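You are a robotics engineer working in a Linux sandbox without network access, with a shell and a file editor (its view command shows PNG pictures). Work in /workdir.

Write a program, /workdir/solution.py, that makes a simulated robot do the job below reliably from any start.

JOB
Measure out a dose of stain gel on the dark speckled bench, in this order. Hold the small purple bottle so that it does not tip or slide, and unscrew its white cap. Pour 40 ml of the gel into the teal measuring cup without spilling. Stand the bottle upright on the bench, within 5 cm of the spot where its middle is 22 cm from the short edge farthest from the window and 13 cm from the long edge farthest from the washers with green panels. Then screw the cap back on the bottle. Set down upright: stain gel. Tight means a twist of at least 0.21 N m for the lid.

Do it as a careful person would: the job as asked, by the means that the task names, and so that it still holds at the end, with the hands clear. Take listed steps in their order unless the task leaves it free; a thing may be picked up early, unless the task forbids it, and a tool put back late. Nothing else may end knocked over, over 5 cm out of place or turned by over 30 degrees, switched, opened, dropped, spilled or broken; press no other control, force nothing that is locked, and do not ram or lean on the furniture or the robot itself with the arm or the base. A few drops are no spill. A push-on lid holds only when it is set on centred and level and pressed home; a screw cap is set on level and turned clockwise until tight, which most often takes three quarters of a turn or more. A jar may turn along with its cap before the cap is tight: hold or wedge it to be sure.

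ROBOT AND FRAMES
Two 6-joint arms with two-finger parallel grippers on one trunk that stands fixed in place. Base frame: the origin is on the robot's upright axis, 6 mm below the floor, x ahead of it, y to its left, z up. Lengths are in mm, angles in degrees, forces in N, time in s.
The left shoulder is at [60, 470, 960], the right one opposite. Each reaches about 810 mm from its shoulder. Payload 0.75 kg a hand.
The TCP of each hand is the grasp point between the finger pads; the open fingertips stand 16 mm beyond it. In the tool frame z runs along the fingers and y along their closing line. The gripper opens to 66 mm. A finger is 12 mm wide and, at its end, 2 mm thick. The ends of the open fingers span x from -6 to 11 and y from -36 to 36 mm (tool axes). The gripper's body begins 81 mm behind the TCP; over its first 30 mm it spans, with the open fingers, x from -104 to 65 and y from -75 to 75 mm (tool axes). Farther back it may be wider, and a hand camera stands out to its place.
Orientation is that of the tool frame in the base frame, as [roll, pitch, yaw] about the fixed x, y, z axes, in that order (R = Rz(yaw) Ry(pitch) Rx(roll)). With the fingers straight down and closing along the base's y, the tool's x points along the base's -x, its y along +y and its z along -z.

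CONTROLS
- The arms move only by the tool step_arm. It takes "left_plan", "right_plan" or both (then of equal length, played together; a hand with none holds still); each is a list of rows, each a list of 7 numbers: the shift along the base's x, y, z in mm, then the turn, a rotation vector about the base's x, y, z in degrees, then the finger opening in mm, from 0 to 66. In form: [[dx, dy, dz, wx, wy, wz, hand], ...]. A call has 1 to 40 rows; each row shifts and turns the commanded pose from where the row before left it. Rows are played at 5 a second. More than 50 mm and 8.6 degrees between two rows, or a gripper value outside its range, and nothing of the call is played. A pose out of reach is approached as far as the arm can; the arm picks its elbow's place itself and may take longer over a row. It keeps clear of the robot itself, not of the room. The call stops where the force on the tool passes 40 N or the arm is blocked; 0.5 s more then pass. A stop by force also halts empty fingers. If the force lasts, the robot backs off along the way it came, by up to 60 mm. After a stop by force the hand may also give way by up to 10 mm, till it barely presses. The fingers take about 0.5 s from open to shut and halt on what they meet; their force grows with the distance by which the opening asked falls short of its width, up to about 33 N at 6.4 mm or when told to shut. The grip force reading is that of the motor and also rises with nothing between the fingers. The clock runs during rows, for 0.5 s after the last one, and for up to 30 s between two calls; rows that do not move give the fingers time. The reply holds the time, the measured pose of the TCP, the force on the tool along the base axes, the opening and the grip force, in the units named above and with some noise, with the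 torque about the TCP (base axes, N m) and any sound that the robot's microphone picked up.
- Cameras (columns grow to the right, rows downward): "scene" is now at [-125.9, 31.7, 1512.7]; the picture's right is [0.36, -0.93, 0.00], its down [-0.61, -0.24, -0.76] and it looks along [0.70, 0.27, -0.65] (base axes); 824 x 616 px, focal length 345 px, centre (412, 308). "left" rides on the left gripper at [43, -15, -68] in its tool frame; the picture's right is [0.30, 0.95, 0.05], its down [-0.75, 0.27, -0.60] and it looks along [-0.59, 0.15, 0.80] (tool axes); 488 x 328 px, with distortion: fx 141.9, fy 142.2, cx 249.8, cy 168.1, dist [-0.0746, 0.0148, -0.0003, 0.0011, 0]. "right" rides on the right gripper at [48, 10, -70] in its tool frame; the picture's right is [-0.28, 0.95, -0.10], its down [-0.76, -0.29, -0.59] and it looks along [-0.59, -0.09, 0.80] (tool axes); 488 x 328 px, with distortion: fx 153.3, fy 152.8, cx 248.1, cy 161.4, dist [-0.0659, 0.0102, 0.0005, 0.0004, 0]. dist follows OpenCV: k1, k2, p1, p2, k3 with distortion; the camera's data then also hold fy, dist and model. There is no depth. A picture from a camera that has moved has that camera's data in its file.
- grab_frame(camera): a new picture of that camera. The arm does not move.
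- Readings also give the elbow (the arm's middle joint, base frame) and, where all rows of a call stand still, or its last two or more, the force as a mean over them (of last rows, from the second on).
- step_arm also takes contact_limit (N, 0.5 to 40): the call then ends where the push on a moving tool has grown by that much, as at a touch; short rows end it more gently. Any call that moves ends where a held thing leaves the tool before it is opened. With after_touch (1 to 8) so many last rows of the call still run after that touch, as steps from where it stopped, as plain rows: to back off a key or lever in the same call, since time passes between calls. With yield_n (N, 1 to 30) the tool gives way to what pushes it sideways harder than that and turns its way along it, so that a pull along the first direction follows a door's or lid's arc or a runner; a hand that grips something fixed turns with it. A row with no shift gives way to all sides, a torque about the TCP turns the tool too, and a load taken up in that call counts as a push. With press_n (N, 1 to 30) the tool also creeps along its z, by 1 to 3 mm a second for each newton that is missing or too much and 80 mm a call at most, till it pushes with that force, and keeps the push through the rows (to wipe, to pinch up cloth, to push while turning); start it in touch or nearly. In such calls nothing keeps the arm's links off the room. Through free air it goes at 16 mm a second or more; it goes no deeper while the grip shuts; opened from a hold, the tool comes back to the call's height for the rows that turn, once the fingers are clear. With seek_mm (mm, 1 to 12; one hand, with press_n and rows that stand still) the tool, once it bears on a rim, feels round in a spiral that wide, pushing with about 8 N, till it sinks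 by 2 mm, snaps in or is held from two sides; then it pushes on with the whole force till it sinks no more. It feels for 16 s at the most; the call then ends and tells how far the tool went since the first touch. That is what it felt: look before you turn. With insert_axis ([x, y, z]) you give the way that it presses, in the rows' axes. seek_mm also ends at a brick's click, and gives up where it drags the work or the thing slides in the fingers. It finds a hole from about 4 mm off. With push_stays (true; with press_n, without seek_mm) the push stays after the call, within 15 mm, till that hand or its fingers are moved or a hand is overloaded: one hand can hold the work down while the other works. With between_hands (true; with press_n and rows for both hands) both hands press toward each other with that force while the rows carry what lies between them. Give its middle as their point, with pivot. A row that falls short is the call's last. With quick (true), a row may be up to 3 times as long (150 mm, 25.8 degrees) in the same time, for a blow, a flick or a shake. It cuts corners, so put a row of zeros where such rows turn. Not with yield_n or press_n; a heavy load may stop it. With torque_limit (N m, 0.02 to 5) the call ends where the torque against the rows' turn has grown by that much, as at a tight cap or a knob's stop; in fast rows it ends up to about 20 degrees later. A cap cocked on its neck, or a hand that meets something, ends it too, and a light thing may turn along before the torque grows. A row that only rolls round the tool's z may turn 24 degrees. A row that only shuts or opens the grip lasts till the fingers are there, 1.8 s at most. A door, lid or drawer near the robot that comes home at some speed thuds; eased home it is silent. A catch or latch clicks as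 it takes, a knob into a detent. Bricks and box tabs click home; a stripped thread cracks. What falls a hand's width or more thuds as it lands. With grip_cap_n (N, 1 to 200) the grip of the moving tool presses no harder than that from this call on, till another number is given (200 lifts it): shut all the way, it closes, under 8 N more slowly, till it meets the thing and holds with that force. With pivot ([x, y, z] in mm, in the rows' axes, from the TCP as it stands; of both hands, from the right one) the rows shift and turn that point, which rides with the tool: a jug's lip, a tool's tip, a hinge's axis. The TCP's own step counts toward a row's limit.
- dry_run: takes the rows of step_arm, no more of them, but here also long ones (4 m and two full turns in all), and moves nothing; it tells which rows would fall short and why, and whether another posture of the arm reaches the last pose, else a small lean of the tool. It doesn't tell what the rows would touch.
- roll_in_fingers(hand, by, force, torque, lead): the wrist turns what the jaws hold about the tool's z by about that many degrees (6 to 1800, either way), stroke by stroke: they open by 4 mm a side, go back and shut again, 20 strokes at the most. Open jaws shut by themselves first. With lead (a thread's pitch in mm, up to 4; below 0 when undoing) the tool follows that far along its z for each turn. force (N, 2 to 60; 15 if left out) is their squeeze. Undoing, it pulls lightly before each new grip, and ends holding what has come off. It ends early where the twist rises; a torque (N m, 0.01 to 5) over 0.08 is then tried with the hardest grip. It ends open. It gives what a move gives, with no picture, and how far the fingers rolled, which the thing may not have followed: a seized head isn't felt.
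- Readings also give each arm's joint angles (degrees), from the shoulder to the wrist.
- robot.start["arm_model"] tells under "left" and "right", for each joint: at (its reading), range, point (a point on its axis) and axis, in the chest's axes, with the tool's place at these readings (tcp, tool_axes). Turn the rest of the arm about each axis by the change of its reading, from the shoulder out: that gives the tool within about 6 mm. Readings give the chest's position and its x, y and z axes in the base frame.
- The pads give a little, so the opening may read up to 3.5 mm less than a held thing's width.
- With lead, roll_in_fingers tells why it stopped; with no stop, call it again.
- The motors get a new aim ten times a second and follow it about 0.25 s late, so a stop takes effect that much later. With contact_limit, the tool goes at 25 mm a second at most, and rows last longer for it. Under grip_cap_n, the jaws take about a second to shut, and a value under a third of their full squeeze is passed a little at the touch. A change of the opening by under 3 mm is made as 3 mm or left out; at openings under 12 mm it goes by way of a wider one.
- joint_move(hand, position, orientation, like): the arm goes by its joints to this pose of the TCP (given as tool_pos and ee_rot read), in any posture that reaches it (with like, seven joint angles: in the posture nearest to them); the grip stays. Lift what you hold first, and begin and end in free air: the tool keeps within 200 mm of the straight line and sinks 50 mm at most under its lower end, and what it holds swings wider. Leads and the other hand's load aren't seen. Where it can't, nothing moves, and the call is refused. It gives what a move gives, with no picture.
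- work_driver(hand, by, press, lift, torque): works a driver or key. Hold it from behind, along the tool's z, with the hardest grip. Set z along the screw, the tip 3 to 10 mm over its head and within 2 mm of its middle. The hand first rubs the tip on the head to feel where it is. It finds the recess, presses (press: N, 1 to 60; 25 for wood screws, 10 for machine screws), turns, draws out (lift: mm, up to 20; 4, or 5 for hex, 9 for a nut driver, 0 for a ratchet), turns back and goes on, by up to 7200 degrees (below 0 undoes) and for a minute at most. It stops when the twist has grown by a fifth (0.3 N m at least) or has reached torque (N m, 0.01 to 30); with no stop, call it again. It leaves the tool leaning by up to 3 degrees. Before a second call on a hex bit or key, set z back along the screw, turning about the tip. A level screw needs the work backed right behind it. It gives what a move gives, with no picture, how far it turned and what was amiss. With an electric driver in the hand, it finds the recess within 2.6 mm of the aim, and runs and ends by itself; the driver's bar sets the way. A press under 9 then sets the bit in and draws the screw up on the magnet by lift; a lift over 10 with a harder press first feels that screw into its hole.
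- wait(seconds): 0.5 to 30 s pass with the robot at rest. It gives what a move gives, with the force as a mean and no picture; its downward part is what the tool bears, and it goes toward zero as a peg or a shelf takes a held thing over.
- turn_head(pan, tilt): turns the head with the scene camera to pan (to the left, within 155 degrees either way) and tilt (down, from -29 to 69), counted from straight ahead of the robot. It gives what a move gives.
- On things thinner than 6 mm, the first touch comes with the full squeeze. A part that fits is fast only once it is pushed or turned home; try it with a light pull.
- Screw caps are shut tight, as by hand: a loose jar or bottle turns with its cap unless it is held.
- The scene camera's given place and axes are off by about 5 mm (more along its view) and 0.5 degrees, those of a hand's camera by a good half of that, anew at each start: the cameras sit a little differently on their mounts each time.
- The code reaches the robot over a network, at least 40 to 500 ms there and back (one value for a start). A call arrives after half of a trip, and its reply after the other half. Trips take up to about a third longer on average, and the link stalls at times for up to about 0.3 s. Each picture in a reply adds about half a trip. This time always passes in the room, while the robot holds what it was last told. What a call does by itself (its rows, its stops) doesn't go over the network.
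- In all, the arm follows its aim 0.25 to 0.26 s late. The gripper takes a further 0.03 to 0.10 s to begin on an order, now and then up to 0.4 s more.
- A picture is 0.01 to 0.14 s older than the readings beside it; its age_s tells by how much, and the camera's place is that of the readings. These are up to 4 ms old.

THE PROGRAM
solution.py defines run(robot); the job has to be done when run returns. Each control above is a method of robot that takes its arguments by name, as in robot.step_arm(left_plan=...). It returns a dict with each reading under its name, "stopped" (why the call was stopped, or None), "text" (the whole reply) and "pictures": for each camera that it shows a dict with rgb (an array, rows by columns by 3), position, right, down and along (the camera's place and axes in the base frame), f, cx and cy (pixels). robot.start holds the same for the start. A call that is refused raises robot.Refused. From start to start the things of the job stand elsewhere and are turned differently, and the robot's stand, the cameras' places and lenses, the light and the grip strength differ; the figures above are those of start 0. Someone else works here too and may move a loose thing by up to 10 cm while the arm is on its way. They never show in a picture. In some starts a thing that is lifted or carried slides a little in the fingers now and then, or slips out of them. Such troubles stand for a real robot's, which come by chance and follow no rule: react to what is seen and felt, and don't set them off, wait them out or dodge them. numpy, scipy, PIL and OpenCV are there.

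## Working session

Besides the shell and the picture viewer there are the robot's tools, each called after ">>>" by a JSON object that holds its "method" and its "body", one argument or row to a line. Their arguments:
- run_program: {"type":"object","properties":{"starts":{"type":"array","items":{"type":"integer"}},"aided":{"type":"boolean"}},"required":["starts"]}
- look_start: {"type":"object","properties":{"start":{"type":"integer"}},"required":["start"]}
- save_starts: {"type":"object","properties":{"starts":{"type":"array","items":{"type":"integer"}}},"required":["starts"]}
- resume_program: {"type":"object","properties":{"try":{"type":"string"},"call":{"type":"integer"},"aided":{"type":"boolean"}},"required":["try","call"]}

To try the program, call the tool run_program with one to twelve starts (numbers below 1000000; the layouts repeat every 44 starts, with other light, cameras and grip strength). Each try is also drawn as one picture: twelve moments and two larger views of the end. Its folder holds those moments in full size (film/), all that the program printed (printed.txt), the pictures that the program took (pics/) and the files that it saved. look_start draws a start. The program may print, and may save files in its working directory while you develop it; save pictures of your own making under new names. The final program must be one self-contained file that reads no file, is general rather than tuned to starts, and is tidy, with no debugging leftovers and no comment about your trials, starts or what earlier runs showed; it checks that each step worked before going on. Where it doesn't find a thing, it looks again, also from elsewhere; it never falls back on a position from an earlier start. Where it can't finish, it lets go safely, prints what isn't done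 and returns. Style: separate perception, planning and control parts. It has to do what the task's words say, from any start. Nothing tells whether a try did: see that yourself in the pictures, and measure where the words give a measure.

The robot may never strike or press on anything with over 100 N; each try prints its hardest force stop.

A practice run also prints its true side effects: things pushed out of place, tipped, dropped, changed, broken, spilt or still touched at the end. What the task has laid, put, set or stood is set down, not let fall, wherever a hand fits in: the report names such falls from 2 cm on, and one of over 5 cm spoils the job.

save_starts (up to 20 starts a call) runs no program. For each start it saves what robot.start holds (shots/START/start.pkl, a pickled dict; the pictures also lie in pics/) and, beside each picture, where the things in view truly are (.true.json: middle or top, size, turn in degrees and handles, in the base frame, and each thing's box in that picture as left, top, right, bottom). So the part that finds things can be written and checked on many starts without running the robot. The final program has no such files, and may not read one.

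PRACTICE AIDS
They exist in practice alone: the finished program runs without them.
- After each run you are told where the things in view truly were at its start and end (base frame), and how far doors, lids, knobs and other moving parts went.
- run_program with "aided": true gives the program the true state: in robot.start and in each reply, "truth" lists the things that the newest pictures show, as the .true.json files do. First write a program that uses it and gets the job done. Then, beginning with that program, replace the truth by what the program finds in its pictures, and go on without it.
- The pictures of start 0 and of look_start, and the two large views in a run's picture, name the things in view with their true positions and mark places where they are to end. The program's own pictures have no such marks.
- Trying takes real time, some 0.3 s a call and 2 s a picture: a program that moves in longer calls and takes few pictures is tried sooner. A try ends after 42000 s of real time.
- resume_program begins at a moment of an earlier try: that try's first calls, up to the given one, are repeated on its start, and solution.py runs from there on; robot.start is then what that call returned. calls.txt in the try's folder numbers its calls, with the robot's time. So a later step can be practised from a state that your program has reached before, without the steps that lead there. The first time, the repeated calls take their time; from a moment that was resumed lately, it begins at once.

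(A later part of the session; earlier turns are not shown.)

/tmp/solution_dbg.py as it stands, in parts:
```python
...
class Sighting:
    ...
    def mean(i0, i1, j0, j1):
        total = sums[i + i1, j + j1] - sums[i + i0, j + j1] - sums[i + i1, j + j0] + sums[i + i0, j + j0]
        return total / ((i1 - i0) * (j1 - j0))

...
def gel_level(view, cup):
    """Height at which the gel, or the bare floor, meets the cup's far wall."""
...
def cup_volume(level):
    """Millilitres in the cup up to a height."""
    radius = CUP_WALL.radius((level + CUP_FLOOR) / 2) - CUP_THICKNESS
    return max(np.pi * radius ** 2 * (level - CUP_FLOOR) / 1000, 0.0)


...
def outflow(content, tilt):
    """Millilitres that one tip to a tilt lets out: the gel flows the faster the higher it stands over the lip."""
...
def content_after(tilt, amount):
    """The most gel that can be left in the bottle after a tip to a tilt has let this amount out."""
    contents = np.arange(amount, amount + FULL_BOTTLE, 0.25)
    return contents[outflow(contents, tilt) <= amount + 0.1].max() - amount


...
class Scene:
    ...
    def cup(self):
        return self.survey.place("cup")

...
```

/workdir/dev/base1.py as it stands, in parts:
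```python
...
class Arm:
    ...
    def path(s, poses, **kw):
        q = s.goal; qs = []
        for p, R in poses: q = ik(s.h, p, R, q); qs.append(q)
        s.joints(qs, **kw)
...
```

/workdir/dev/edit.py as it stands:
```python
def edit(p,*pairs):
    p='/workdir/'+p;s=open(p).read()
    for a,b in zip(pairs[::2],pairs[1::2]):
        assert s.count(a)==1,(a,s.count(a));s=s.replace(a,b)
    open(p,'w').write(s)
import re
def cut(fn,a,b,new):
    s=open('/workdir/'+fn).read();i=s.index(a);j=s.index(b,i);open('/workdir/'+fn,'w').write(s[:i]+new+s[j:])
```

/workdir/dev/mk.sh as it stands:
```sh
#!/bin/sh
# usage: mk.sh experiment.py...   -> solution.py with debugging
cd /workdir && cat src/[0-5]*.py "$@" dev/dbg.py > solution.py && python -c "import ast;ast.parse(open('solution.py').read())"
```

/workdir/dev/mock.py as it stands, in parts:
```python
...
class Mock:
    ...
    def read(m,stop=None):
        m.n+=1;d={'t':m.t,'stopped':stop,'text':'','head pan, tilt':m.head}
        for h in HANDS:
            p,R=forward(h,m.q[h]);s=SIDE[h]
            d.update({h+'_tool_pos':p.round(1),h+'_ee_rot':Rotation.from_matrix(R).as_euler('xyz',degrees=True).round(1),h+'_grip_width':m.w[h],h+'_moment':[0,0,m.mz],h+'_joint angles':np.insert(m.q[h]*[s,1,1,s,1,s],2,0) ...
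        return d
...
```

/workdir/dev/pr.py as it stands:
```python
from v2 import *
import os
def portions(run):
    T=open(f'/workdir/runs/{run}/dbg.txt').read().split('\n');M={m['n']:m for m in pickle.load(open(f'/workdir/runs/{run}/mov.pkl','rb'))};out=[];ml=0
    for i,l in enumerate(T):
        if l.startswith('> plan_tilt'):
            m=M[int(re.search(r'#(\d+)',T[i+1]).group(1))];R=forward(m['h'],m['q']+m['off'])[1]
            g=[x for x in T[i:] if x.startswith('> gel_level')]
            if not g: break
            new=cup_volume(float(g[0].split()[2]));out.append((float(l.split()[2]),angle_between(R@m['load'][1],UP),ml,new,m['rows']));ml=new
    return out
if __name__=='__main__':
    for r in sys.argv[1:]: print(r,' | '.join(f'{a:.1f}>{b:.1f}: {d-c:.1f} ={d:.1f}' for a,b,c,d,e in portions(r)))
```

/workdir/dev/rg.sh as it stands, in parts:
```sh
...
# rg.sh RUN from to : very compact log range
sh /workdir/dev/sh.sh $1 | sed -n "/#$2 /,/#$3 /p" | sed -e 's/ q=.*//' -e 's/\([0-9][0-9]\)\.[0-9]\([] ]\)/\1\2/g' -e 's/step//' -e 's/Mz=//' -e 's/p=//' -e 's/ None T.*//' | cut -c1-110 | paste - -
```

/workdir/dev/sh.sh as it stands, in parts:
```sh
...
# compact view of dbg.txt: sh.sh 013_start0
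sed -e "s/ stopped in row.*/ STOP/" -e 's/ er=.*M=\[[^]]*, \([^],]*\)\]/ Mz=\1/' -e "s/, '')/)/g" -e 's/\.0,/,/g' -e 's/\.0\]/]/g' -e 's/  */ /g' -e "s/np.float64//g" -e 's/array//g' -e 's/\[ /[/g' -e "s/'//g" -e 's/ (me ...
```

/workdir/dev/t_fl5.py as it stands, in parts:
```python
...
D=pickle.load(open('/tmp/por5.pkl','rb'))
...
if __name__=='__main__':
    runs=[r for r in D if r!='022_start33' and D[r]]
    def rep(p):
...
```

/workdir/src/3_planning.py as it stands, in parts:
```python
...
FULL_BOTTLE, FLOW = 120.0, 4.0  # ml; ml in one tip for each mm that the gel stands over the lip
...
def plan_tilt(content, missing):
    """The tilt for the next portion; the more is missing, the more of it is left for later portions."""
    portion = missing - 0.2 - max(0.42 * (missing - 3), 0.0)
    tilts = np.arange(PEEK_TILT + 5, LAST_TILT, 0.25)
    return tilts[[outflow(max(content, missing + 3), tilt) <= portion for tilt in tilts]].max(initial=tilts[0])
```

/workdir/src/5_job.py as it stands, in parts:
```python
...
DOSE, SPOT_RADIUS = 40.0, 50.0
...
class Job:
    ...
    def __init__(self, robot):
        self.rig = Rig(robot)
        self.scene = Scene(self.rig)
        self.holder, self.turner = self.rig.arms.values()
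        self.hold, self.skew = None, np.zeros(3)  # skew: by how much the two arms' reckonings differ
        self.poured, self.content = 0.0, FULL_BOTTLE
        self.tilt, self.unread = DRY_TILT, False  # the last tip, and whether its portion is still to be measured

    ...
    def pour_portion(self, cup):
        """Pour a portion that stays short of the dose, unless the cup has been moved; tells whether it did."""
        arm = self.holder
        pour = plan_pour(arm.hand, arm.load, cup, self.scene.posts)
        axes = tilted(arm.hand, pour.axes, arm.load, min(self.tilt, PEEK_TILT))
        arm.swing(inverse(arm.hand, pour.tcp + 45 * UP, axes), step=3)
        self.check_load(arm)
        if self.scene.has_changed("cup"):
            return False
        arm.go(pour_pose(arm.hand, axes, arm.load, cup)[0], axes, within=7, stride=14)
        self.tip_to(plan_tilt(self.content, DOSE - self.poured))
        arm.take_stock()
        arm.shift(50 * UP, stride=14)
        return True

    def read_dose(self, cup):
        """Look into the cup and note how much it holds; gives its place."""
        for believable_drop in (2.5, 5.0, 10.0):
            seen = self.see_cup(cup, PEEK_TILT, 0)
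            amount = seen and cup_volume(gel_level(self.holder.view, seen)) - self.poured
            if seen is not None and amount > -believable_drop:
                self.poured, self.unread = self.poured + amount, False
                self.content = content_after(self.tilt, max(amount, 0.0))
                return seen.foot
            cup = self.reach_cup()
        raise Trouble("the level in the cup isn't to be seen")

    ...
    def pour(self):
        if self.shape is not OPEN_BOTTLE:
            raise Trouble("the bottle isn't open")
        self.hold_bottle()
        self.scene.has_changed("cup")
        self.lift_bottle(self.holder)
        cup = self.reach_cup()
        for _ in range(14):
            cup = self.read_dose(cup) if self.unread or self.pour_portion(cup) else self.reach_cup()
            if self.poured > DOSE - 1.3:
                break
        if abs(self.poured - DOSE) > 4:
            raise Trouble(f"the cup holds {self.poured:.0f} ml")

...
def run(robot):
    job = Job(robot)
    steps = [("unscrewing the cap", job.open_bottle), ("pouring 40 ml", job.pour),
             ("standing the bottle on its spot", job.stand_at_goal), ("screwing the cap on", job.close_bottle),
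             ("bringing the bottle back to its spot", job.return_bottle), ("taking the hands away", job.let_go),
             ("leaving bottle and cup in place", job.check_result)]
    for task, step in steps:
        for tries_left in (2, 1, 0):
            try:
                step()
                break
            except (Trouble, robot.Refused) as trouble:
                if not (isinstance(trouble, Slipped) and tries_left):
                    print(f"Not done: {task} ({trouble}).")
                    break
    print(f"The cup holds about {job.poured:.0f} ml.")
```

```bash
cd /workdir/dev; cat > /tmp/x.py <<'E'
import sys; sys.path.insert(0,'/workdir/dev')
from t_fl5 import *
R={1:[],2:[],3:[]};low=[]
for r,P in D.items():
    if r=='022_start33': continue
    for k,(a,t,c,d,_) in enumerate(P[:-1]):
        if d<3: continue
        left=content_after(t,max(d-c,0));tot=0
        e=outflow(left,P[k+1][1]); 
        if e>3.5 and P[k+1][3]-d<2.5: low.append((r,round(d,1),round(e,1),round(P[k+1][3]-d,1)))
        if not 22<d<28.3: continue
        for j,(a2,t2,c2,d2,_) in enumerate(P[k+1:k+4]):
            o=outflow(left,t2);left-=o;tot+=o;R[j+1].append((tot,d2-d))
for j,x in R.items():
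    x=np.array(x);print(j,len(x),x.mean(0).round(1),np.sort(x[:,1]/x[:,0]).round(2).tolist())
print(str(low).replace('np.float64',''))
E
python /tmp/x.py
```

```text
1 19 [7.6 9.9] [0.84, 0.91, 0.97, 0.98, 0.99, 1.0, 1.1, 1.19, 1.23, 1.24, 1.39, 1.4, 1.45, 1.47, 1.6, 1.63, 1.64, 1.73, 2.11]
2 13 [ 9.4 11.8] [0.99, 1.02, 1.11, 1.12, 1.22, 1.23, 1.26, 1.27, 1.27, 1.31, 1.4, 1.71, 1.84]
3 10 [ 9.7 12.7] [1.05, 1.07, 1.14, 1.22, 1.23, 1.28, 1.34, 1.44, 1.79, 1.92]
[('019_start3', (31.7), (4.8), (2.1)), ('022_start31', (31.3), (4.4), (0.4)), ('022_start43', (31.7), (5.1), (0.9))]
```

```bash
cd /workdir/dev; grep -n "poured\|content" mock.py sum.py | cut -c1-160; cat > /tmp/e.py <<'E'
import sys; sys.path.insert(0,'/workdir/dev')
from edit import *
s=open('/workdir/src/3_planning.py').read()
open('/workdir/src/3_planning.py','w').write(s.rstrip('\n')+'''


class Dose:
    """How much gel the cup shows and holds, and how much the bottle still has."""

    def __init__(self):
        self.shown, self.poured, self.content = 0.0, 0.0, FULL_BOTTLE

    def note(self, tilt, shown):
        """Take in what the cup shows after a tip; a good portion that was due but doesn't show is counted too."""
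        due = outflow(self.content, tilt)
        if self.shown > 3 and shown < self.shown + 1.5 and self.poured + due > self.shown + 5.5:
            self.poured, self.content = self.poured + due, self.content - due
        else:
            self.content = content_after(tilt, max(shown - self.poured, 0.0))
            self.shown = self.poured = shown
''')
edit('src/5_job.py',
"        self.poured, self.content = 0.0, FULL_BOTTLE\n","        self.dose = Dose()\n",
"plan_tilt(self.content, DOSE - self.poured)","plan_tilt(self.dose.content, DOSE - self.dose.poured)",
'''            amount = seen and cup_volume(gel_level(self.holder.view, seen)) - self.poured
            if seen is not None and amount > -believable_drop:
                self.poured, self.unread = self.poured + amount, False
                self.content = content_after(self.tilt, max(amount, 0.0))
''','''            shown = seen and cup_volume(gel_level(self.holder.view, seen))
            if seen is not None and shown > self.dose.shown - believable_drop:
                self.dose.note(self.tilt, shown)
                self.unread = False
''',
"if self.poured > DOSE - 1.3","if self.dose.poured > DOSE - 1.3",
"if abs(self.poured - DOSE) > 4","if abs(self.dose.poured - DOSE) > 4",
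"{self.poured:.0f}","{self.dose.poured:.0f}",
"{job.poured:.0f}","{job.dose.poured:.0f}")
E
python /tmp/e.py; cd ..; cat src/0_geometry.py src/2_survey.py
```

```text
import copy
import itertools
from collections import namedtuple

import cv2
import numpy as np
from scipy.ndimage import gaussian_filter1d
from scipy.spatial.transform import Rotation

# =============================================================================
# Geometry and kinematics (mm, degrees, base frame)
# =============================================================================

UP = np.array([0.0, 0.0, 1.0])
HANDS = ("left", "right")
OTHER = {"left": "right", "right": "left"}
SIDE = {"left": -1.0, "right": 1.0}
SHOULDER = {"left": np.array([60.0, 470.0, 959.8]), "right": np.array([60.0, -470.0, 959.8])}
UPPER_ARM, FOREARM, HAND_LENGTH, ELBOW_CRANK = 305.8, 300.0, 199.7, 11.23
LONGEST_SPAN = 599.0  # from the shoulder to the wrist
BENCH_HEIGHT = 880.0  # only where the search for the true height begins


def norm(v):
    return np.linalg.norm(v, axis=-1)


def unit(v):
    return v / np.maximum(norm(v), 1e-12)[..., None]


def flat(v):
    return v * [1.0, 1.0, 0.0]


def wrap(angle):
    return (angle + 180.0) % 360.0 - 180.0


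def bearing(v):
    return np.degrees(np.arctan2(v[..., 1], v[..., 0]))


def angle_between(a, b):
    return np.degrees(np.arccos(np.clip(unit(a) @ unit(b), -1.0, 1.0)))


def turn(vector):
    """Rotation matrix of a rotation vector."""
    return cv2.Rodrigues(np.radians(np.asarray(vector, float)))[0]


def turn_vector(matrix):
    """Rotation vector of a rotation matrix."""
    return Rotation.from_matrix(matrix).as_rotvec(degrees=True)


def about_y(angle):
    return turn([0.0, angle, 0.0])


def about_z(angle):
    return turn([0.0, 0.0, angle])


def turn_onto(a, b):
    """Smallest rotation that takes direction a to direction b."""
    return turn(unit(np.cross(a, b)) * angle_between(a, b))


def side_grip(heading, pitch, roll=0.0):
    """Tool axes with the fingers along a heading and pitched below the horizontal."""
    return about_z(heading) @ about_y(90.0 + pitch) @ about_z(roll)


def forward(hand, q):
    """TCP and tool axes at six joint angles."""
    axes = about_z(q[0])
    elbow = SHOULDER[hand] + UPPER_ARM * (axes @ about_y(q[1] + ELBOW_CRANK))[:, 2]
    axes = axes @ about_y(q[1] + q[2])
    wrist = elbow + FOREARM * axes[:, 2]
    axes = axes @ about_z(q[3]) @ about_y(q[4]) @ about_z(q[5])
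    return wrist + HAND_LENGTH * axes[:, 2], axes


def wrist_offset(hand, tcp, axes):
    return tcp - HAND_LENGTH * axes[:, 2] - SHOULDER[hand]


def within_reach(hand, tcp, axes):
    """The pose, drawn toward the shoulder if the arm can't stretch that far."""
    wrist = wrist_offset(hand, tcp, axes)
    return tcp - unit(wrist) * max(norm(wrist) - LONGEST_SPAN, 0.0), axes


def inverse(hand, tcp, axes, near=None):
    """Joint angles for a tool pose: with the wrist bent up, or else closest to `near`."""
    wrist = wrist_offset(hand, tcp, axes)
    span = min(norm(wrist), UPPER_ARM + FOREARM - 0.01)
    slope = angle_between(wrist, UP)
    excess = UPPER_ARM ** 2 - FOREARM ** 2
    upper = slope - np.degrees(np.arccos((span ** 2 + excess) / (2 * UPPER_ARM * span)))
    lower = slope + np.degrees(np.arccos((span ** 2 - excess) / (2 * FOREARM * span)))
    arm = [bearing(wrist), upper - ELBOW_CRANK, lower - upper + ELBOW_CRANK]
    rest = (about_z(arm[0]) @ about_y(lower)).T @ axes
    twist, bend = bearing(rest[:, 2]), angle_between(rest[:, 2], UP)
    roll = np.degrees(np.arctan2(rest[2, 1], -rest[2, 0]))
    bent_up = np.array(arm + [wrap(twist + 180.0), -bend, wrap(roll + 180.0)])
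    if near is None:
        return bent_up
    return min(bent_up, np.array(arm + [twist, bend, roll]), key=lambda q: np.abs(q - near).sum())


def read_pose(reading, hand):
    axes = Rotation.from_euler("xyz", reading[hand + "_ee_rot"], degrees=True).as_matrix()
    return np.array(reading[hand + "_tool_pos"], float), axes


def read_joints(reading, hand):
    """Motor angles, refined by the tool's pose, which is reported more finely."""
    mirror = np.array([SIDE[hand], 1, 1, SIDE[hand], 1, SIDE[hand]])
    coarse = np.delete(reading[hand + "_joint angles"], 2) * mirror
    return inverse(hand, *read_pose(reading, hand), coarse)


class Survey:
    """Joint offsets, camera mounts, room heading and bench height that suit the pictures best."""

    def __init__(self):
        self.slots, self.clues = {}, {}
        self.state, self.guess, self.doubt = np.zeros((3, 0))
        for hand in HANDS:
            self.declare(hand, np.zeros(12), [2.0] * 3 + [0.25] * 3 + [1.5, 1.0, 1.0, 4.0, 2.5, 5.0])
        self.declare("scene", np.zeros(6), [4.0, 4.0, 7.0] + [0.4] * 3)
        self.declare("heading", [0.0], [360.0])
        self.declare("height", [BENCH_HEIGHT], [30.0])

    def declare(self, name, guess, doubt):
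        self.slots[name] = len(self.state) + np.arange(len(guess))
        self.state, self.guess = np.append(self.state, guess), np.append(self.guess, guess)
        self.doubt = np.append(self.doubt, doubt)

    def __getitem__(self, name):
        return self.state[self.slots[name]]

    def __setitem__(self, name, value):
        self.state[self.slots[name]] = value

    @property
    def room(self):
        return about_z(self["heading"][0])

    @property
    def height(self):
        return self["height"][0]

    def place(self, name):
        return np.append(self[name], self.height) if name in self.slots else None

    def offsets(self, hand):
        return self[hand][6:]

    @staticmethod
    def camera(view, errors):
        origin, axes = view.mount
        origin, axes = origin + axes @ errors[:3], axes @ turn(errors[3:6])
        if view.joints is None:
            return origin, axes
        tcp, tool = forward(view.name, view.joints + errors[6:12])
        return tcp + tool @ origin, tool @ axes

    def correct(self, view):
        view.origin, view.axes = self.camera(view, self[view.name])
        return view

    def _note(self, key, names, miss, spread):
        whiten = np.linalg.inv(np.linalg.cholesky(spread))
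        self.clues[key] = np.concatenate([self.slots[name] for name in names]), lambda x: whiten @ miss(x)

    def note_lines(self, view, doubt):
        """Use the room's straight edges in a view whose axes are known to about `doubt` degrees."""
        trials = np.random.default_rng(0).normal(size=(int(100 + 20 * doubt ** 3), 3)) * doubt
        normals, noise = self.correct(view).lines()
        correction, spread = room_alignment(normals @ view.axes.T, noise, self.room, trials)
        seen = self.room.T @ correction @ view.axes

        def miss(x):
            return turn_vector(about_z(x[-1]) @ seen @ self.camera(view, x)[1].T)

        self._note((view, "lines"), [view.name, "heading"], miss, 4 * spread + np.diag([0.3, 0.3, 0.7]) ** 2)

    def note_thing(self, view, name, sighting, moved=False):
        """Use a sighting of a thing on the bench; one that has been moved gets a new place."""
        if moved or name not in self.slots:
            self.declare(name, sighting.foot[:2], [100.0, 100.0])
        seen = (sighting.foot - view.origin) @ view.axes

        def miss(x):
            origin, axes = self.camera(view, x)
            return origin + axes @ seen - x[-3:]

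        self._note((view, name), [view.name, name, "height"], miss, 4 * sighting.spread + np.eye(3))

    def solve(self):
        for _ in range(3):
            linear = []
            for index, miss in self.clues.values():
                x = self.state[index]
                now = miss(x)
                slopes = np.zeros((3, len(self.state)))
                slopes[:, index] = np.transpose([(miss(x + d) - now) / 0.01 for d in 0.01 * np.eye(len(x))])
                linear.append((now, slopes))
            misses, slopes = (np.array(column) for column in zip(*linear))
            step = np.zeros(len(self.state))
            for _ in range(15):
                trust = 1 / (1 + norm(misses + slopes @ step) ** 2 / 6)
                information = np.einsum("c,cki,ckj->ij", trust, slopes, slopes) + np.diag(self.doubt ** -2.0)
                pull = (self.guess - self.state) / self.doubt ** 2 - np.einsum("c,cki,ck->i", trust, slopes, misses)
                step = np.linalg.solve(information, pull)
            self.state = self.state + step
```

```bash
cd /workdir; cat src/1_perception.py
```

```text
# =============================================================================
# Perception
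# =============================================================================


class View:
    """A picture with its camera; `axes` and `origin` take camera to base coordinates."""

    def __init__(self, name, picture, reading):
        self.name, self.rgb = name, np.ascontiguousarray(picture["rgb"], np.uint8)
        self.smooth = cv2.GaussianBlur(self.rgb.astype(np.float32), (0, 0), 0.7)
        self.focal = np.array([picture["f"], picture.get("fy", picture["f"])])
        self.centre = np.array([picture["cx"], picture["cy"]]) - 0.5
        self.distortion = np.array(picture.get("dist", np.zeros(5)))[:4]
        u, _, vt = np.linalg.svd(np.array([picture["right"], picture["down"], picture["along"]]).T)
        self.origin, self.axes = np.array(picture["position"], float), u @ vt
        self.joints, self.mount = None, (self.origin, self.axes)
        if name in HANDS:
            tcp, axes = read_pose(reading, name)
            self.joints = read_joints(reading, name)
            self.mount = (axes.T @ (self.origin - tcp), axes.T @ self.axes)

    def carried(self, tcp, axes):
        """This hand camera at another pose of its tool."""
        view = copy.copy(self)
        view.origin, view.axes = tcp + axes @ self.mount[0], axes @ self.mount[1]
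        return view

    def _lens(self, x, y):
        k1, k2, p1, p2 = self.distortion
        r2 = x * x + y * y
        return (1 + k1 * r2 + k2 * r2 * r2,
                2 * p1 * x * y + p2 * (r2 + 2 * x * x),
                p1 * (r2 + 2 * y * y) + 2 * p2 * x * y)

    def project(self, points):
        local = (points - self.origin) @ self.axes
        depth = np.maximum(local[..., 2], 0.05 * np.abs(local).max(-1) + 1e-9)
        x, y = local[..., 0] / depth, local[..., 1] / depth
        gain, dx, dy = self._lens(x, y)
        return np.stack([x * gain + dx, y * gain + dy], -1) * self.focal + self.centre

    def rays(self, pixels):
        seen = (np.asarray(pixels, float) - self.centre) / self.focal
        x, y = seen[..., 0], seen[..., 1]
        for _ in range(20 if self.distortion.any() else 0):
            gain, dx, dy = self._lens(x, y)
            x, y = (seen[..., 0] - dx) / gain, (seen[..., 1] - dy) / gain
        return unit(np.stack([x, y, np.ones_like(x)], -1)) @ self.axes.T

    def shows(self, pixels, margin=3):
        size = np.array(self.rgb.shape[1::-1])
        return ((pixels > margin) & (pixels < size - 1 - margin)).all(-1)

    def lines(self):
        """Straight edges: normals of their planes of sight (camera axes) and angular noise."""
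        grey = cv2.cvtColor(self.rgb, cv2.COLOR_RGB2GRAY)
        grey = (255 * (grey / 255.0) ** 0.6).astype(np.uint8)
        found = cv2.createLineSegmentDetector(cv2.LSD_REFINE_STD, 1.0).detect(grey)[0]
        ends = np.zeros((0, 2, 2)) if found is None else found.reshape(-1, 2, 2)
        ends = ends[norm(ends[:, 0] - ends[:, 1]) > 12]
        normals = unit(np.cross(self.rays(ends[:, 0]), self.rays(ends[:, 1]))) @ self.axes
        return normals, np.hypot(0.45 / norm(ends[:, 0] - ends[:, 1]), 0.004)


def sample(image, pixels):
    """Bilinear samples at an array of pixels; zero outside the picture."""
    where = np.clip(pixels, -9, 9999).astype(np.float32).reshape(1, -1, 2)
    parts = [cv2.remap(image, where[:, k:k + 30000], None, cv2.INTER_LINEAR)[0]
             for k in range(0, where.shape[1], 30000)]
    return np.concatenate(parts).reshape(pixels.shape[:-1] + image.shape[2:])


def ramp(value, low, high):
    return np.clip((value - low) / (high - low), 0.0, 1.0)


def purple(rgb):
    return ramp((np.minimum(rgb[..., 0], rgb[..., 2]) - rgb[..., 1]) / (rgb.max(-1) + 8), 0.05, 0.22)


def teal(rgb):
    return ramp((np.minimum(rgb[..., 1], rgb[..., 2]) - rgb[..., 0]) / (rgb.max(-1) + 8), 0.12, 0.40)


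def pale(rgb):
    return ramp((rgb.max(-1) - rgb.min(-1)) / (rgb.max(-1) + 8), 0.55, 0.40)


def shaded(rgb):
    return 1 - purple(rgb)


def labelled(rgb):
    return np.maximum(purple(rgb), 0.6 * pale(rgb))


class Lathe:
    """A one-coloured solid of revolution, given as rows of (height, radius)."""

    def __init__(self, profile, colour, ends=(), pitch=3.0):
        self.profile, self.colour, self.ends = np.array(profile, float), colour, ends
        self.heights = np.arange(self.profile[0, 0] + pitch, self.profile[-1, 0] - 1.0, pitch)
        self.radii = self.radius(self.heights)
        self.slopes = self.radius(self.heights + 0.5) - self.radius(self.heights - 0.5)

    def radius(self, height):
        return np.interp(height, *self.profile.T)

    def outline(self, foot, axis, eye, level):
        """Silhouette points and outward normals for an eye about `level` above the foot."""
        height = (eye - foot) @ axis
        toward = eye - foot - height * axis
        near = unit(toward)
        side = np.cross(axis, near)
        cos = np.clip((self.radii - self.slopes * (self.heights - height)) / norm(toward), -0.98, 0.98)
        points, normals = [], []
        for sign in (1, -1):
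            out = np.outer(cos, near) + sign * np.outer(np.sqrt(1 - cos * cos), side)
            points.append(foot + np.outer(self.heights, axis) + self.radii[:, None] * out)
            normals.append(unit(out - np.outer(self.slopes, axis)))
        for sign in self.ends:
            end, radius = self.profile[-1 if sign > 0 else 0]
            angles = np.radians(np.linspace(-62, 62, 12) + 180 * (sign * (level - end) > 0))
            out = np.outer(np.cos(angles), near) + np.outer(np.sin(angles), side)
            points.append(foot + end * axis + radius * out)
            normal = unit(np.cross(np.cross(axis, out), points[-1] - eye))
            normals.append(normal * sign * np.sign(normal @ axis)[:, None])
        return np.vstack(points), np.vstack(normals)

    def edge_weight(self, inner, outer):
        """How well the colours on either side of an edge suit this solid's outline."""
        if self.colour is pale:
            return pale(inner) * np.where(inner.sum(-1) > outer.sum(-1), 1.0, 0.3)
        own = teal if self.colour is teal else purple
        return np.maximum(self.colour(inner), 0.3) * (1 - 0.85 * own(outer))


class Rim:
    """A circular edge round the foot point, as the open side of the cap shows it."""

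    def __init__(self, radius):
        self.radius = radius

    def outline(self, foot, axis, eye, level):
        side = unit(np.cross(axis, eye - foot))
        angles = np.radians(np.arange(0, 360, 12))
        out = np.outer(np.cos(angles), np.cross(side, axis)) + np.outer(np.sin(angles), side)
        points = foot + self.radius * out
        normals = unit(np.cross(np.cross(axis, out), points - eye))
        return points, normals * np.sign((normals * out).sum(1))[:, None]

    @staticmethod
    def edge_weight(inner, outer):
        return np.where(inner.sum(-1) < outer.sum(-1), 1.0, 0.5) * (1 - np.maximum(purple(inner), purple(outer)))


BASE = Lathe([(0.7, 21.0), (3, 22.0), (38, 22.0)], purple, [-1])
LABEL = Lathe([(36, 22.1), (73, 22.1), (77, 21.3)], labelled)
CONE = Lathe([(77, 21.3), (80, 20.1), (100, 10.1)], purple, pitch=2.0)
CAP_ON = Lathe([(110, 13.1), (130, 13.1), (131.5, 12.5)], pale, [1], pitch=2.0)
NECK = Lathe([(108, 10.1), (128, 10.1)], purple, [1], pitch=2.0)
CAP_OFF = Lathe([(0, 13.1), (20.5, 13.1), (22, 12.5)], shaded, [1], pitch=2.0)
CUP_WALL = Lathe([(0.5, 26.3), (75, 31.3)], teal, [-1, 1])
SHUT_BOTTLE, OPEN_BOTTLE = (BASE, LABEL, CONE, CAP_ON), (BASE, LABEL, CONE, NECK)
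CAP, CUP = (CAP_OFF, Rim(13.1), Rim(10.7)), (CUP_WALL,)
LIP, CAP_SEAT = 128.0, 109.5  # heights on the bottle of its mouth and of the shut cap's rim
CUP_RIM, CUP_FLOOR, CUP_THICKNESS = 75.0, 3.3, 1.5
BENCH_SLAB = 30.0


class Sighting:
    """A fitted outline: foot point, axis, share of the outline found, covariance of the place."""

    def __init__(self, foot, axis, score, spread):
        self.foot, self.axis, self.score, self.spread = foot, axis, score, spread


def edge_candidates(view, part, points, normals, reach):
    """Edges across a projected outline: pixel, image normal, offsets along it, their weights."""
    pixels = view.project(points)
    along = unit(view.project(points + 0.1 * np.cross(normals, unit(points - view.origin))) - pixels)
    across = along[:, ::-1] * [-1, 1]
    across *= np.sign(((view.project(points + 0.1 * normals) - pixels) * across).sum(1))[:, None]
    steps = np.arange(-reach - 2.5, reach + 2.6, 0.5)
    grid = pixels[:, None] + steps[:, None] * across[:, None]
    colours = sum(sample(view.smooth, grid + k * along[:, None]) for k in (-1, 0, 1)) / 3
    inner, outer = colours[:, :-10], colours[:, 10:]
    slope = norm(colours[:, 6:-4] - colours[:, 4:-6])
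    contrast = (slope / (0.04 * (inner.max(-1) + outer.max(-1)) + 2)) ** 2
    before, after = np.roll(slope, 1, 1), np.roll(slope, -1, 1)
    peak = (slope >= before) & (slope > after) & view.shows(grid[:, 5:-5], 4)
    peak[:, [0, -1]] = False
    fine = 0.25 * (before - after) / np.minimum(before - 2 * slope + after, -1e-6)
    weights = part.edge_weight(inner, outer) * contrast / (1 + contrast) * peak
    return pixels, across, steps[5:-5] + fine * peak, weights


def fit_outline(view, shape, foot, axis=UP, slack=6.0, lean=0.4, pivot=70.0):
    """Fit a shape's silhouette to the picture, within about `slack` mm and `lean` degrees."""
    level = (view.origin - foot) @ axis
    near = unit(view.origin - foot - level * axis)
    side = np.cross(axis, near)
    prior = np.array([slack] * 3 + [lean] * 2)

    def posed(x):
        tilted = turn(x[3] * near + x[4] * side) @ axis
        return foot + x[:3] + pivot * (axis - tilted), tilted

    def outlines(x):
        return [part.outline(*posed(x), view.origin, level) for part in shape]

    def descend(step, widths):
        for width in np.repeat(widths, 3):
            misses = offsets - (jacobian @ step)[:, None]
            votes = weights * np.exp(-0.5 * (misses / width) ** 2)
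            support = votes.sum(1)
            trust = support / (support + 0.15) / width ** 2
            miss = (votes * misses).sum(1) / (support + 1e-9)
            information = jacobian.T @ (jacobian * trust[:, None]) + np.diag(prior ** -2.0)
            pull = jacobian.T @ (trust * miss) - (state + step) / prior ** 2
            step = step + np.linalg.solve(information, pull)
        return support.sum(), step, information

    scale = view.focal[0] / norm(foot + pivot * axis - view.origin)
    state = np.zeros(5)
    stages = [(int(np.clip(2 * slack * scale, 6, 30)), [3, 2.2, 1.6]), (6, [1.6, 1.0]), (4, [0.8, 0.7])]
    for stage, (reach, widths) in enumerate(stages):
        found = [edge_candidates(view, part, *line, reach) for part, line in zip(shape, outlines(state))]
        pixels, across, offsets, weights = (np.concatenate(column) for column in zip(*found))
        moved = [view.project(np.vstack([line[0] for line in outlines(state + 0.1 * d)])) for d in np.eye(5)]
        jacobian = np.stack([((m - pixels) * across).sum(1) / 0.1 for m in moved], 1)
        starts = np.zeros((1, 5))
        if stage == 0:
            trials = np.random.default_rng(0).normal(size=(2000, 5)) * prior * 0.8
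            cells = np.clip(np.round(2 * (trials @ jacobian.T + reach)), 0, weights.shape[1] - 1)
            table = gaussian_filter1d(weights, 4, axis=1, mode="constant")
            merit = table[np.arange(len(pixels)), cells.astype(int)].sum(1)
            starts = np.vstack([starts, trials[np.argsort(-merit)[:6]]])
        total, step, information = max((descend(s, widths) for s in starts), key=lambda fit: fit[0])
        state = state + step
    score = total / max(view.shows(pixels).sum(), 0.3 * len(pixels))
    return Sighting(*posed(state), score, np.linalg.inv(information)[:3, :3])


def track(view, shape, foot, axis, pivot):
    """Fit a shape near its expected pose; it counts as having slid only where that fits clearly better."""
    steady = fit_outline(view, shape, foot, axis, 4.0, 0.6, pivot)
    slid = fit_outline(view, shape, foot, axis, 7.0, 7.0, pivot)
    slid = fit_outline(view, shape, slid.foot, slid.axis, 3.0, 4.0, pivot)
    return slid if slid.score > steady.score + 0.06 else steady


def track_held(view, shape, foot, axis, pivot):
    """Track a held bottle, which may also have slid a long way down."""
    near = track(view, shape, foot, axis, pivot)
    far = max((fit_outline(view, shape, foot - drop * axis, axis, 5.0, 2.0, pivot) for drop in (14, 26, 38, 50)),
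              key=lambda fit: fit.score)
    return far if far.score > near.score + 0.1 else near


def wears_cap(view, foot, axis):
    """Whether something hides the bottle's purple neck."""
    neck = foot + np.outer(np.arange(LIP - 8, LIP), axis) + NECK.radii[0] * unit(flat(view.origin - foot))
    return purple(sample(view.smooth, view.project(neck))).mean() < 0.6


def hangs_from(view, cap):
    """Whether the bottle's shoulder shows right under the middle of the cap."""
    shoulder = cap - np.outer(np.arange(21, 29), UP)
    return purple(sample(view.smooth, view.project(shoulder))).mean() > 0.5


def sight_cap_and_neck(bottle_view, cap_view, bottle, cap, skew):
    """The way from the bottle's mouth to the cap's rim, seen from the hands that hold them, and the arms' skew."""
    (foot, axis), (rim, cap_axis) = bottle, cap
    own_neck = fit_outline(bottle_view, OPEN_BOTTLE, foot, axis, slack=4, lean=1, pivot=LIP)
    own_cap = fit_outline(cap_view, CAP, rim, cap_axis, slack=1.5, lean=0.6, pivot=0)

    def way(neck, cap):
        return cap.foot - neck.foot - LIP * neck.axis

    fits = []
    for depth in (0, -7, 7, -14, 14):
        guess = foot + skew + depth * unit(flat(rim - cap_view.origin))
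        far_neck = fit_outline(cap_view, OPEN_BOTTLE, guess, axis, slack=4, lean=1, pivot=LIP)
        guess = own_neck.foot + LIP * own_neck.axis + way(far_neck, own_cap)
        far_cap = fit_outline(bottle_view, CAP, guess, cap_axis, slack=4, lean=0.6, pivot=0)
        fits.append((far_neck.score + far_cap.score - 0.004 * abs(depth), far_neck, far_cap))
    _, far_neck, far_cap = max(fits, key=lambda fit: fit[0])
    information, total = np.zeros((3, 3)), np.zeros(3)
    for view, neck, cap in ((bottle_view, own_neck, far_cap), (cap_view, far_neck, own_cap)):
        sight = unit(cap.foot - view.origin)
        weight = np.linalg.inv(neck.spread + cap.spread + np.outer(sight, sight))
        information, total = information + weight, total + weight @ way(neck, cap)
    offset = np.linalg.solve(information, total)
    return offset, rim - offset - foot - LIP * axis


def best_place(view, shape, feet):
    """Of many foot points, the one where an upright shape covers its colour best, and how well."""
    part = shape[0]
    mask = part.colour(view.smooth).astype(np.float32)
    heights, radii = np.hstack([[p.heights, p.radii] for p in shape if p.colour is part.colour])[:, 1::3]
    spine = feet[:, None] + np.outer(heights, UP)
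    likely = sample(mask, view.project(spine)).mean(1) > 0.12
    if not likely.any():
        return feet[0], 0.0
    feet, spine = feet[likely], spine[likely]
    side = unit(np.cross(UP, view.origin - feet))[:, None] * radii[:, None]

    def cover(*fractions):
        return np.mean([sample(mask, view.project(spine + f * side)).mean(1) for f in fractions], 0)

    merit = cover(-0.75, -0.4, 0, 0.4, 0.75) - cover(-1.3, 1.3)
    near = unit(flat(view.origin - feet))
    top, top_radius = shape[-1].profile[-1]
    beyond = np.stack([feet - 8 * UP + part.radii[0] * near,
                       feet + (top + 8) * UP + top_radius * near * np.sign(feet[:, 2:] + top - view.origin[2])], 1)
    merit -= 0.4 * sample(mask, view.project(beyond)).mean(1)
    if CAP_ON in shape:
        cap = sample(view.smooth, view.project(feet[:, None] + np.outer([116, 122, 128], UP)))
        shoulder = sample(view.smooth, view.project(feet[:, None] + np.outer([84, 90, 96], UP)))
        brighter = ramp(cap[..., 1] / (shoulder[..., 1].mean(1, keepdims=True) + 5), 1.2, 2.5)
        merit += 0.4 * ((pale(cap) * brighter).mean(1) - 0.5)
    return feet[np.argmax(merit)], merit.max()


def lattice(centre, spans, step):
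    ticks = [np.arange(-(span // step), span // step + 1) * step for span in spans]
    return centre + np.stack(np.meshgrid(*ticks, indexing="ij"), -1).reshape(-1, len(spans))


def find_upright(view, shape, around, span, rise=0.0, favour=0.0):
    """Look for a standing shape within `span` mm of a foot point and `rise` mm of its height.

    A fit at that very point is taken unless another scores more than `favour` above it.
    """
    step = max(3.0, min(span / 12, 6.0))
    foot, merit = best_place(view, shape, lattice(around, [span, span, rise], step))
    if merit < 0.2:
        return None
    sight = foot + 0.7 * shape[-1].profile[-1, 0] * UP - view.origin
    trials = [foot + k * min(0.1 * norm(sight), 12.0) * unit(sight) for k in range(-2, 3)]
    fits = [fit_outline(view, shape, trial) for trial in trials]
    sighting = max(fits, key=lambda fit: fit.score)
    if norm(foot - around) < 30:
        expected = fit_outline(view, shape, around, slack=3)
        sighting = expected if expected.score > sighting.score - favour else sighting
    return sighting if sighting.score > 0.2 else None


def room_alignment(normals, noise, room, trials):
    """The turn that lines up edges' planes of sight with the room's axes, and its covariance."""
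    turned = Rotation.from_rotvec(-trials, degrees=True).as_matrix() @ room
    misses = np.abs(np.einsum("ni,tik->tnk", normals, turned)).min(2)
    votes = np.exp(-0.5 * (misses / np.hypot(noise, 0.008)) ** 2) / np.sqrt(noise)
    correction = turn(trials[np.argmax(votes.sum(1))])
    for _ in range(20):
        planes = normals @ correction.T
        directions = room.T[np.abs(planes @ room).argmin(1)]
        miss = (planes * directions).sum(1)
        trust = noise ** -2.0 / (1 + (miss / noise / 1.5) ** 2) ** 2
        jacobian = np.cross(planes, directions)
        information = jacobian.T @ (jacobian * trust[:, None]) + 100 * np.eye(3)
        correction = turn(-np.degrees(np.linalg.solve(information, jacobian.T @ (trust * miss)))) @ correction
    return correction, np.linalg.inv(information) * np.degrees(1.0) ** 2


def window_heading(views):
    """Heading of the room axis that points at the window, the brightest thing above the furniture, or None."""
    pixels = lattice(views[0].centre, views[0].centre, 3.0)
    rays = np.vstack([view.rays(pixels) for view in views])
    brightness = np.hstack([sample(view.smooth, pixels).min(1) for view in views])
    brightest = np.argsort(brightness * (rays[:, 2] > -0.22))[-500:]
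    if brightness[brightest[0]] < 1.8 * np.median(brightness):
        return None
    normals, noise = views[0].lines()
    correction, _ = room_alignment(normals @ views[0].axes.T, noise, np.eye(3), np.outer(np.arange(-45, 45, 0.5), UP))
    headings = -turn_vector(correction)[2] + np.arange(4) * 90.0
    return wrap(headings[np.argmin(np.abs(wrap(headings - bearing(np.median(rays[brightest], 0)))))])


def log_grey(view):
    return cv2.GaussianBlur(np.log(cv2.cvtColor(view.rgb, cv2.COLOR_RGB2GRAY).astype(np.float32) + 10), (0, 0), 0.9)


def specks(view):
    xx, yy, xy = (cv2.Sobel(log_grey(view), -1, *order, ksize=3) for order in ((2, 0), (0, 2), (1, 1)))
    return np.clip(-(xx + yy) / 2 - np.hypot((xx - yy) / 2, xy), 0, 0.15)


def top_edge(views, corner, inward, along):
    """How far inward of the speckled area's border the top begins: a side in view is speckled too."""
    eye = views[0].origin - corner
    side = int(BENCH_SLAB * -(eye @ inward) / eye[2])
    if side < 3:
        return 0.0
    steps = np.arange(-30.0, 25.0 + side)
    strip = corner + steps[:, None, None] * inward + np.arange(30.0, 250.0, 2.0)[:, None] * along
    edges = []
    for view in views:
        profile = np.median(sample(log_grey(view), view.project(strip)), axis=1)
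        rise = gaussian_filter1d(profile, 2.5, order=1, mode="nearest")
        edges.append(steps[side + np.argmax(0.5 * rise[side:] - rise[:-side])])
    return np.median(edges)


def find_bench_corner(views, room, thing):
    """The speckled top's corner away from the window and the washers, near the foot of a thing on it.

    `room` has its x axis toward the window and its y axis toward the washers with green panels.
    """
    ticks = np.arange(-650.0, 500.0, 3.0)
    plan = thing + np.stack(np.meshgrid(ticks, ticks, [0.0], indexing="ij"), -1)[:, :, 0] @ room.T
    pixels = [view.project(plan) for view in views]
    shown = sum(view.shows(p, 0) for view, p in zip(views, pixels))
    sums = cv2.integral(sum(sample(specks(view), p) for view, p in zip(views, pixels)) / np.maximum(shown, 1))
    i, j = np.meshgrid(*[np.nonzero((ticks > -560) & (ticks < 0))[0]] * 2, indexing="ij")

    def mean(i0, i1, j0, j1):
        total = sums[i + i1, j + j1] - sums[i + i0, j + j1] - sums[i + i1, j + j0] + sums[i + i0, j + j0]
        return total / ((i1 - i0) * (j1 - j0))

    short = sum(mean(0, w, 0, 110) - mean(-w, 0, 0, 110) for w in (5, 20))
    long = sum(mean(0, 110, 0, w) - mean(0, 110, -w, 0) for w in (5, 20))
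    best = np.unravel_index(np.argmax(short + long + 2 * np.minimum(short, long)), i.shape)
    if min(short[best], long[best]) < 0.5 * mean(0, 60, 0, 60)[best]:
        return None
    corner, (u, v, _) = plan[i[best], j[best]], room.T
    return corner + top_edge(views, corner, u, v) * u + top_edge(views, corner, v, u) * v


def find_clutter(view, corner, room, cup):
    """Points on the bench under the teal tub, which stands close to the work."""
    cells = corner + lattice(np.array([330.0, 330.0, 0.0]), [300, 300, 0], 15.0) @ room.T
    tops = cells + 40 * UP
    sight = unit(tops - view.origin)
    past_cup = norm(np.cross(sight, cup + CUP_RIM / 2 * UP - view.origin)) > 55
    return cells[past_cup & (teal(sample(view.smooth, view.project(tops))) > 0.6)]


def gel_level(view, cup):
    """Height at which the gel, or the bare floor, meets the cup's far wall."""
    far = unit(flat(cup.foot - view.origin))
    angles, heights = np.radians(np.arange(-32, 33, 2)), np.arange(-4.0, 50.0, 0.2)
    outward = np.outer(np.cos(angles), far) + np.outer(np.sin(angles), np.cross(UP, far))
    radii = CUP_WALL.radius(heights) - CUP_THICKNESS
    wall = cup.foot + heights[:, None, None] * cup.axis + radii[:, None, None] * outward
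    mouth = cup.foot + CUP_RIM * cup.axis
    entry = view.origin + (wall - view.origin) * (mouth[2] - view.origin[2]) / (wall[..., 2:] - view.origin[2])
    visible = norm(entry - mouth) < CUP_WALL.radius(CUP_RIM) - CUP_THICKNESS - 1.5
    colours = sample(view.rgb.astype(np.float32), view.project(wall))
    slopes = np.ma.array(gaussian_filter1d(colours, 4, axis=0, order=1), mask=np.dstack([~visible] * 3))
    change = norm(np.ma.median(slopes, axis=1).filled(0.0)) * (visible.sum(1) > 8)
    peaks = (change >= np.roll(change, 1)) & (change > np.roll(change, -1)) & (np.roll(change, 2) > 0)
    peaks &= change > max(0.6 * change.max(), 4 * np.median(change[heights > 5]))
    return heights[peaks].max(initial=CUP_FLOOR)


def cup_volume(level):
    """Millilitres in the cup up to a height."""
    radius = CUP_WALL.radius((level + CUP_FLOOR) / 2) - CUP_THICKNESS
    return max(np.pi * radius ** 2 * (level - CUP_FLOOR) / 1000, 0.0)
```

```bash
cd /workdir; python - <<'E'
s=open('src/0_geometry.py').read()
doc='''"""Measure out 40 ml of stain gel: unscrew the bottle, pour, stand it on its spot and screw it shut.

The head camera finds the window, the bench's corner, the bottle and the cup. The hand cameras show how
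far the arms' readings are off, and guide every grasp. One hand holds the bottle from the side; the other
turns the cap in strokes and keeps it meanwhile. The gel is poured in portions, with a look into the cup
after each.
"""
'''
if not s.startswith('"""'): open('src/0_geometry.py','w').write(doc+s)
E
sh dev/mk.sh; cd dev; timeout 500 python mock.py 3 11 33 2>&1 | tail -12 | cut -c1-200; cat ../src/[0-5]*.py > /tmp/final.py; python -m pyflakes /tmp/final.py 2>&1 | head; awk 'length>120' /tmp/final.py | wc -l; cat sum.py
```

```text
3 t443 n268 p66 ml40.2 sp0 goal7 ang0 {'missneck': (-4, 198), 'bottlel': (-1, 199), 'hands': (-7, 204)} The cup holds about 41 ml. 30s
11 t472 n274 p75 ml40.8 sp0 goal26 ang0 {'missneck': (-3, 204), 'bottlel': (0, 207)} moved The cup holds about 42 ml. 33s
33 t511 n336 p77 ml40.8 sp0 goal10 ang0 {'missneck': (-3, 230), 'bottlel': (-1, 231), 'hands': (-6, 236)} moved The cup holds about 41 ml. 34s
python3.13: No module named pyflakes
0
from cf import *
import re
from t_plan import world
for p in sorted(glob.glob(f'/workdir/runs/{sys.argv[1]}_*')):
    run=p.split('/')[-1];s=int(run.split('start')[1]);T=open(p+'/dbg.txt').read();V=views(run);o=[]
    tw=re.findall(r'M=\[[^\]]*, ([-\d.]+)\].*\n> stroke ([\d.]+)',T[T.find('> seat_cap'):]) if '> seat_cap' in T else []
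    ls=[v.l['r'] for v in V.values()];b=[thing(r,'stain gel bottle') for r in ls];b=[x for x in b if x];c=[x for x in (thing(r,'measuring cup') for r in ls) if x];be=[x for x in (thing(r,'folding bench top') for r in ls) if x];lid=[x for x in (thing(r,'lid') for r in ls) if x]
    if b and be:
        room=about_z(be[-1]['yaw']);G=np.r_[be[-1]['top'][:2],0]+room@(GOAL-[900,400,0]);o.append(f"goal{norm(flat(b[-1]['centre']-G)):.0f} cup{norm(np.subtract(c[0]['centre'],c[-1]['centre'])):.0f} lid{norm(np.subtract(lid[-1]['centre'],b[-1]['centre'])):.0f}")
    cnt=lambda k:T.count('> '+k+' ')
    print(s,*o,'grasp',cnt('close_on_bottle'),'aside',cnt('put_aside'),'aloft',T.count('present_bottle True'),'pulls',cnt('cap_lifts'),'seat',cnt('centre_cap'),cnt('cap_offset'),'ml',*[f'{cup_volume(float(x)):.0f}' for x in re.findall(r'> gel_level ([\d.]+)',T)],'tw',*[f'{float(x[0])*100:.0f}' for x in tw[:1]+tw[-3:]],f'{sum(float(x[1]) for x in tw):.0f}deg')
    if '> tighten' in T or '> seat_cap' in T:
        m=re.findall(r"\('sta', (\[.*?\]), (\S+), .*?\('lid', (\[.*?\]), (\S+),",T[T.rfind('> centre_cap'):])
        if len(m)>1: print('   screwed',round((float(m[0][3])-float(m[0][1])-float(m[1][3])+float(m[1][1]))%360),'dz',eval(m[1][2])[2]-eval(m[1][0])[2],'lift',eval(m[1][0])[2]-b[0]['centre'][2],'stops',T.count("['stop") and len(re.findall('stopped in row',T))//2)
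```

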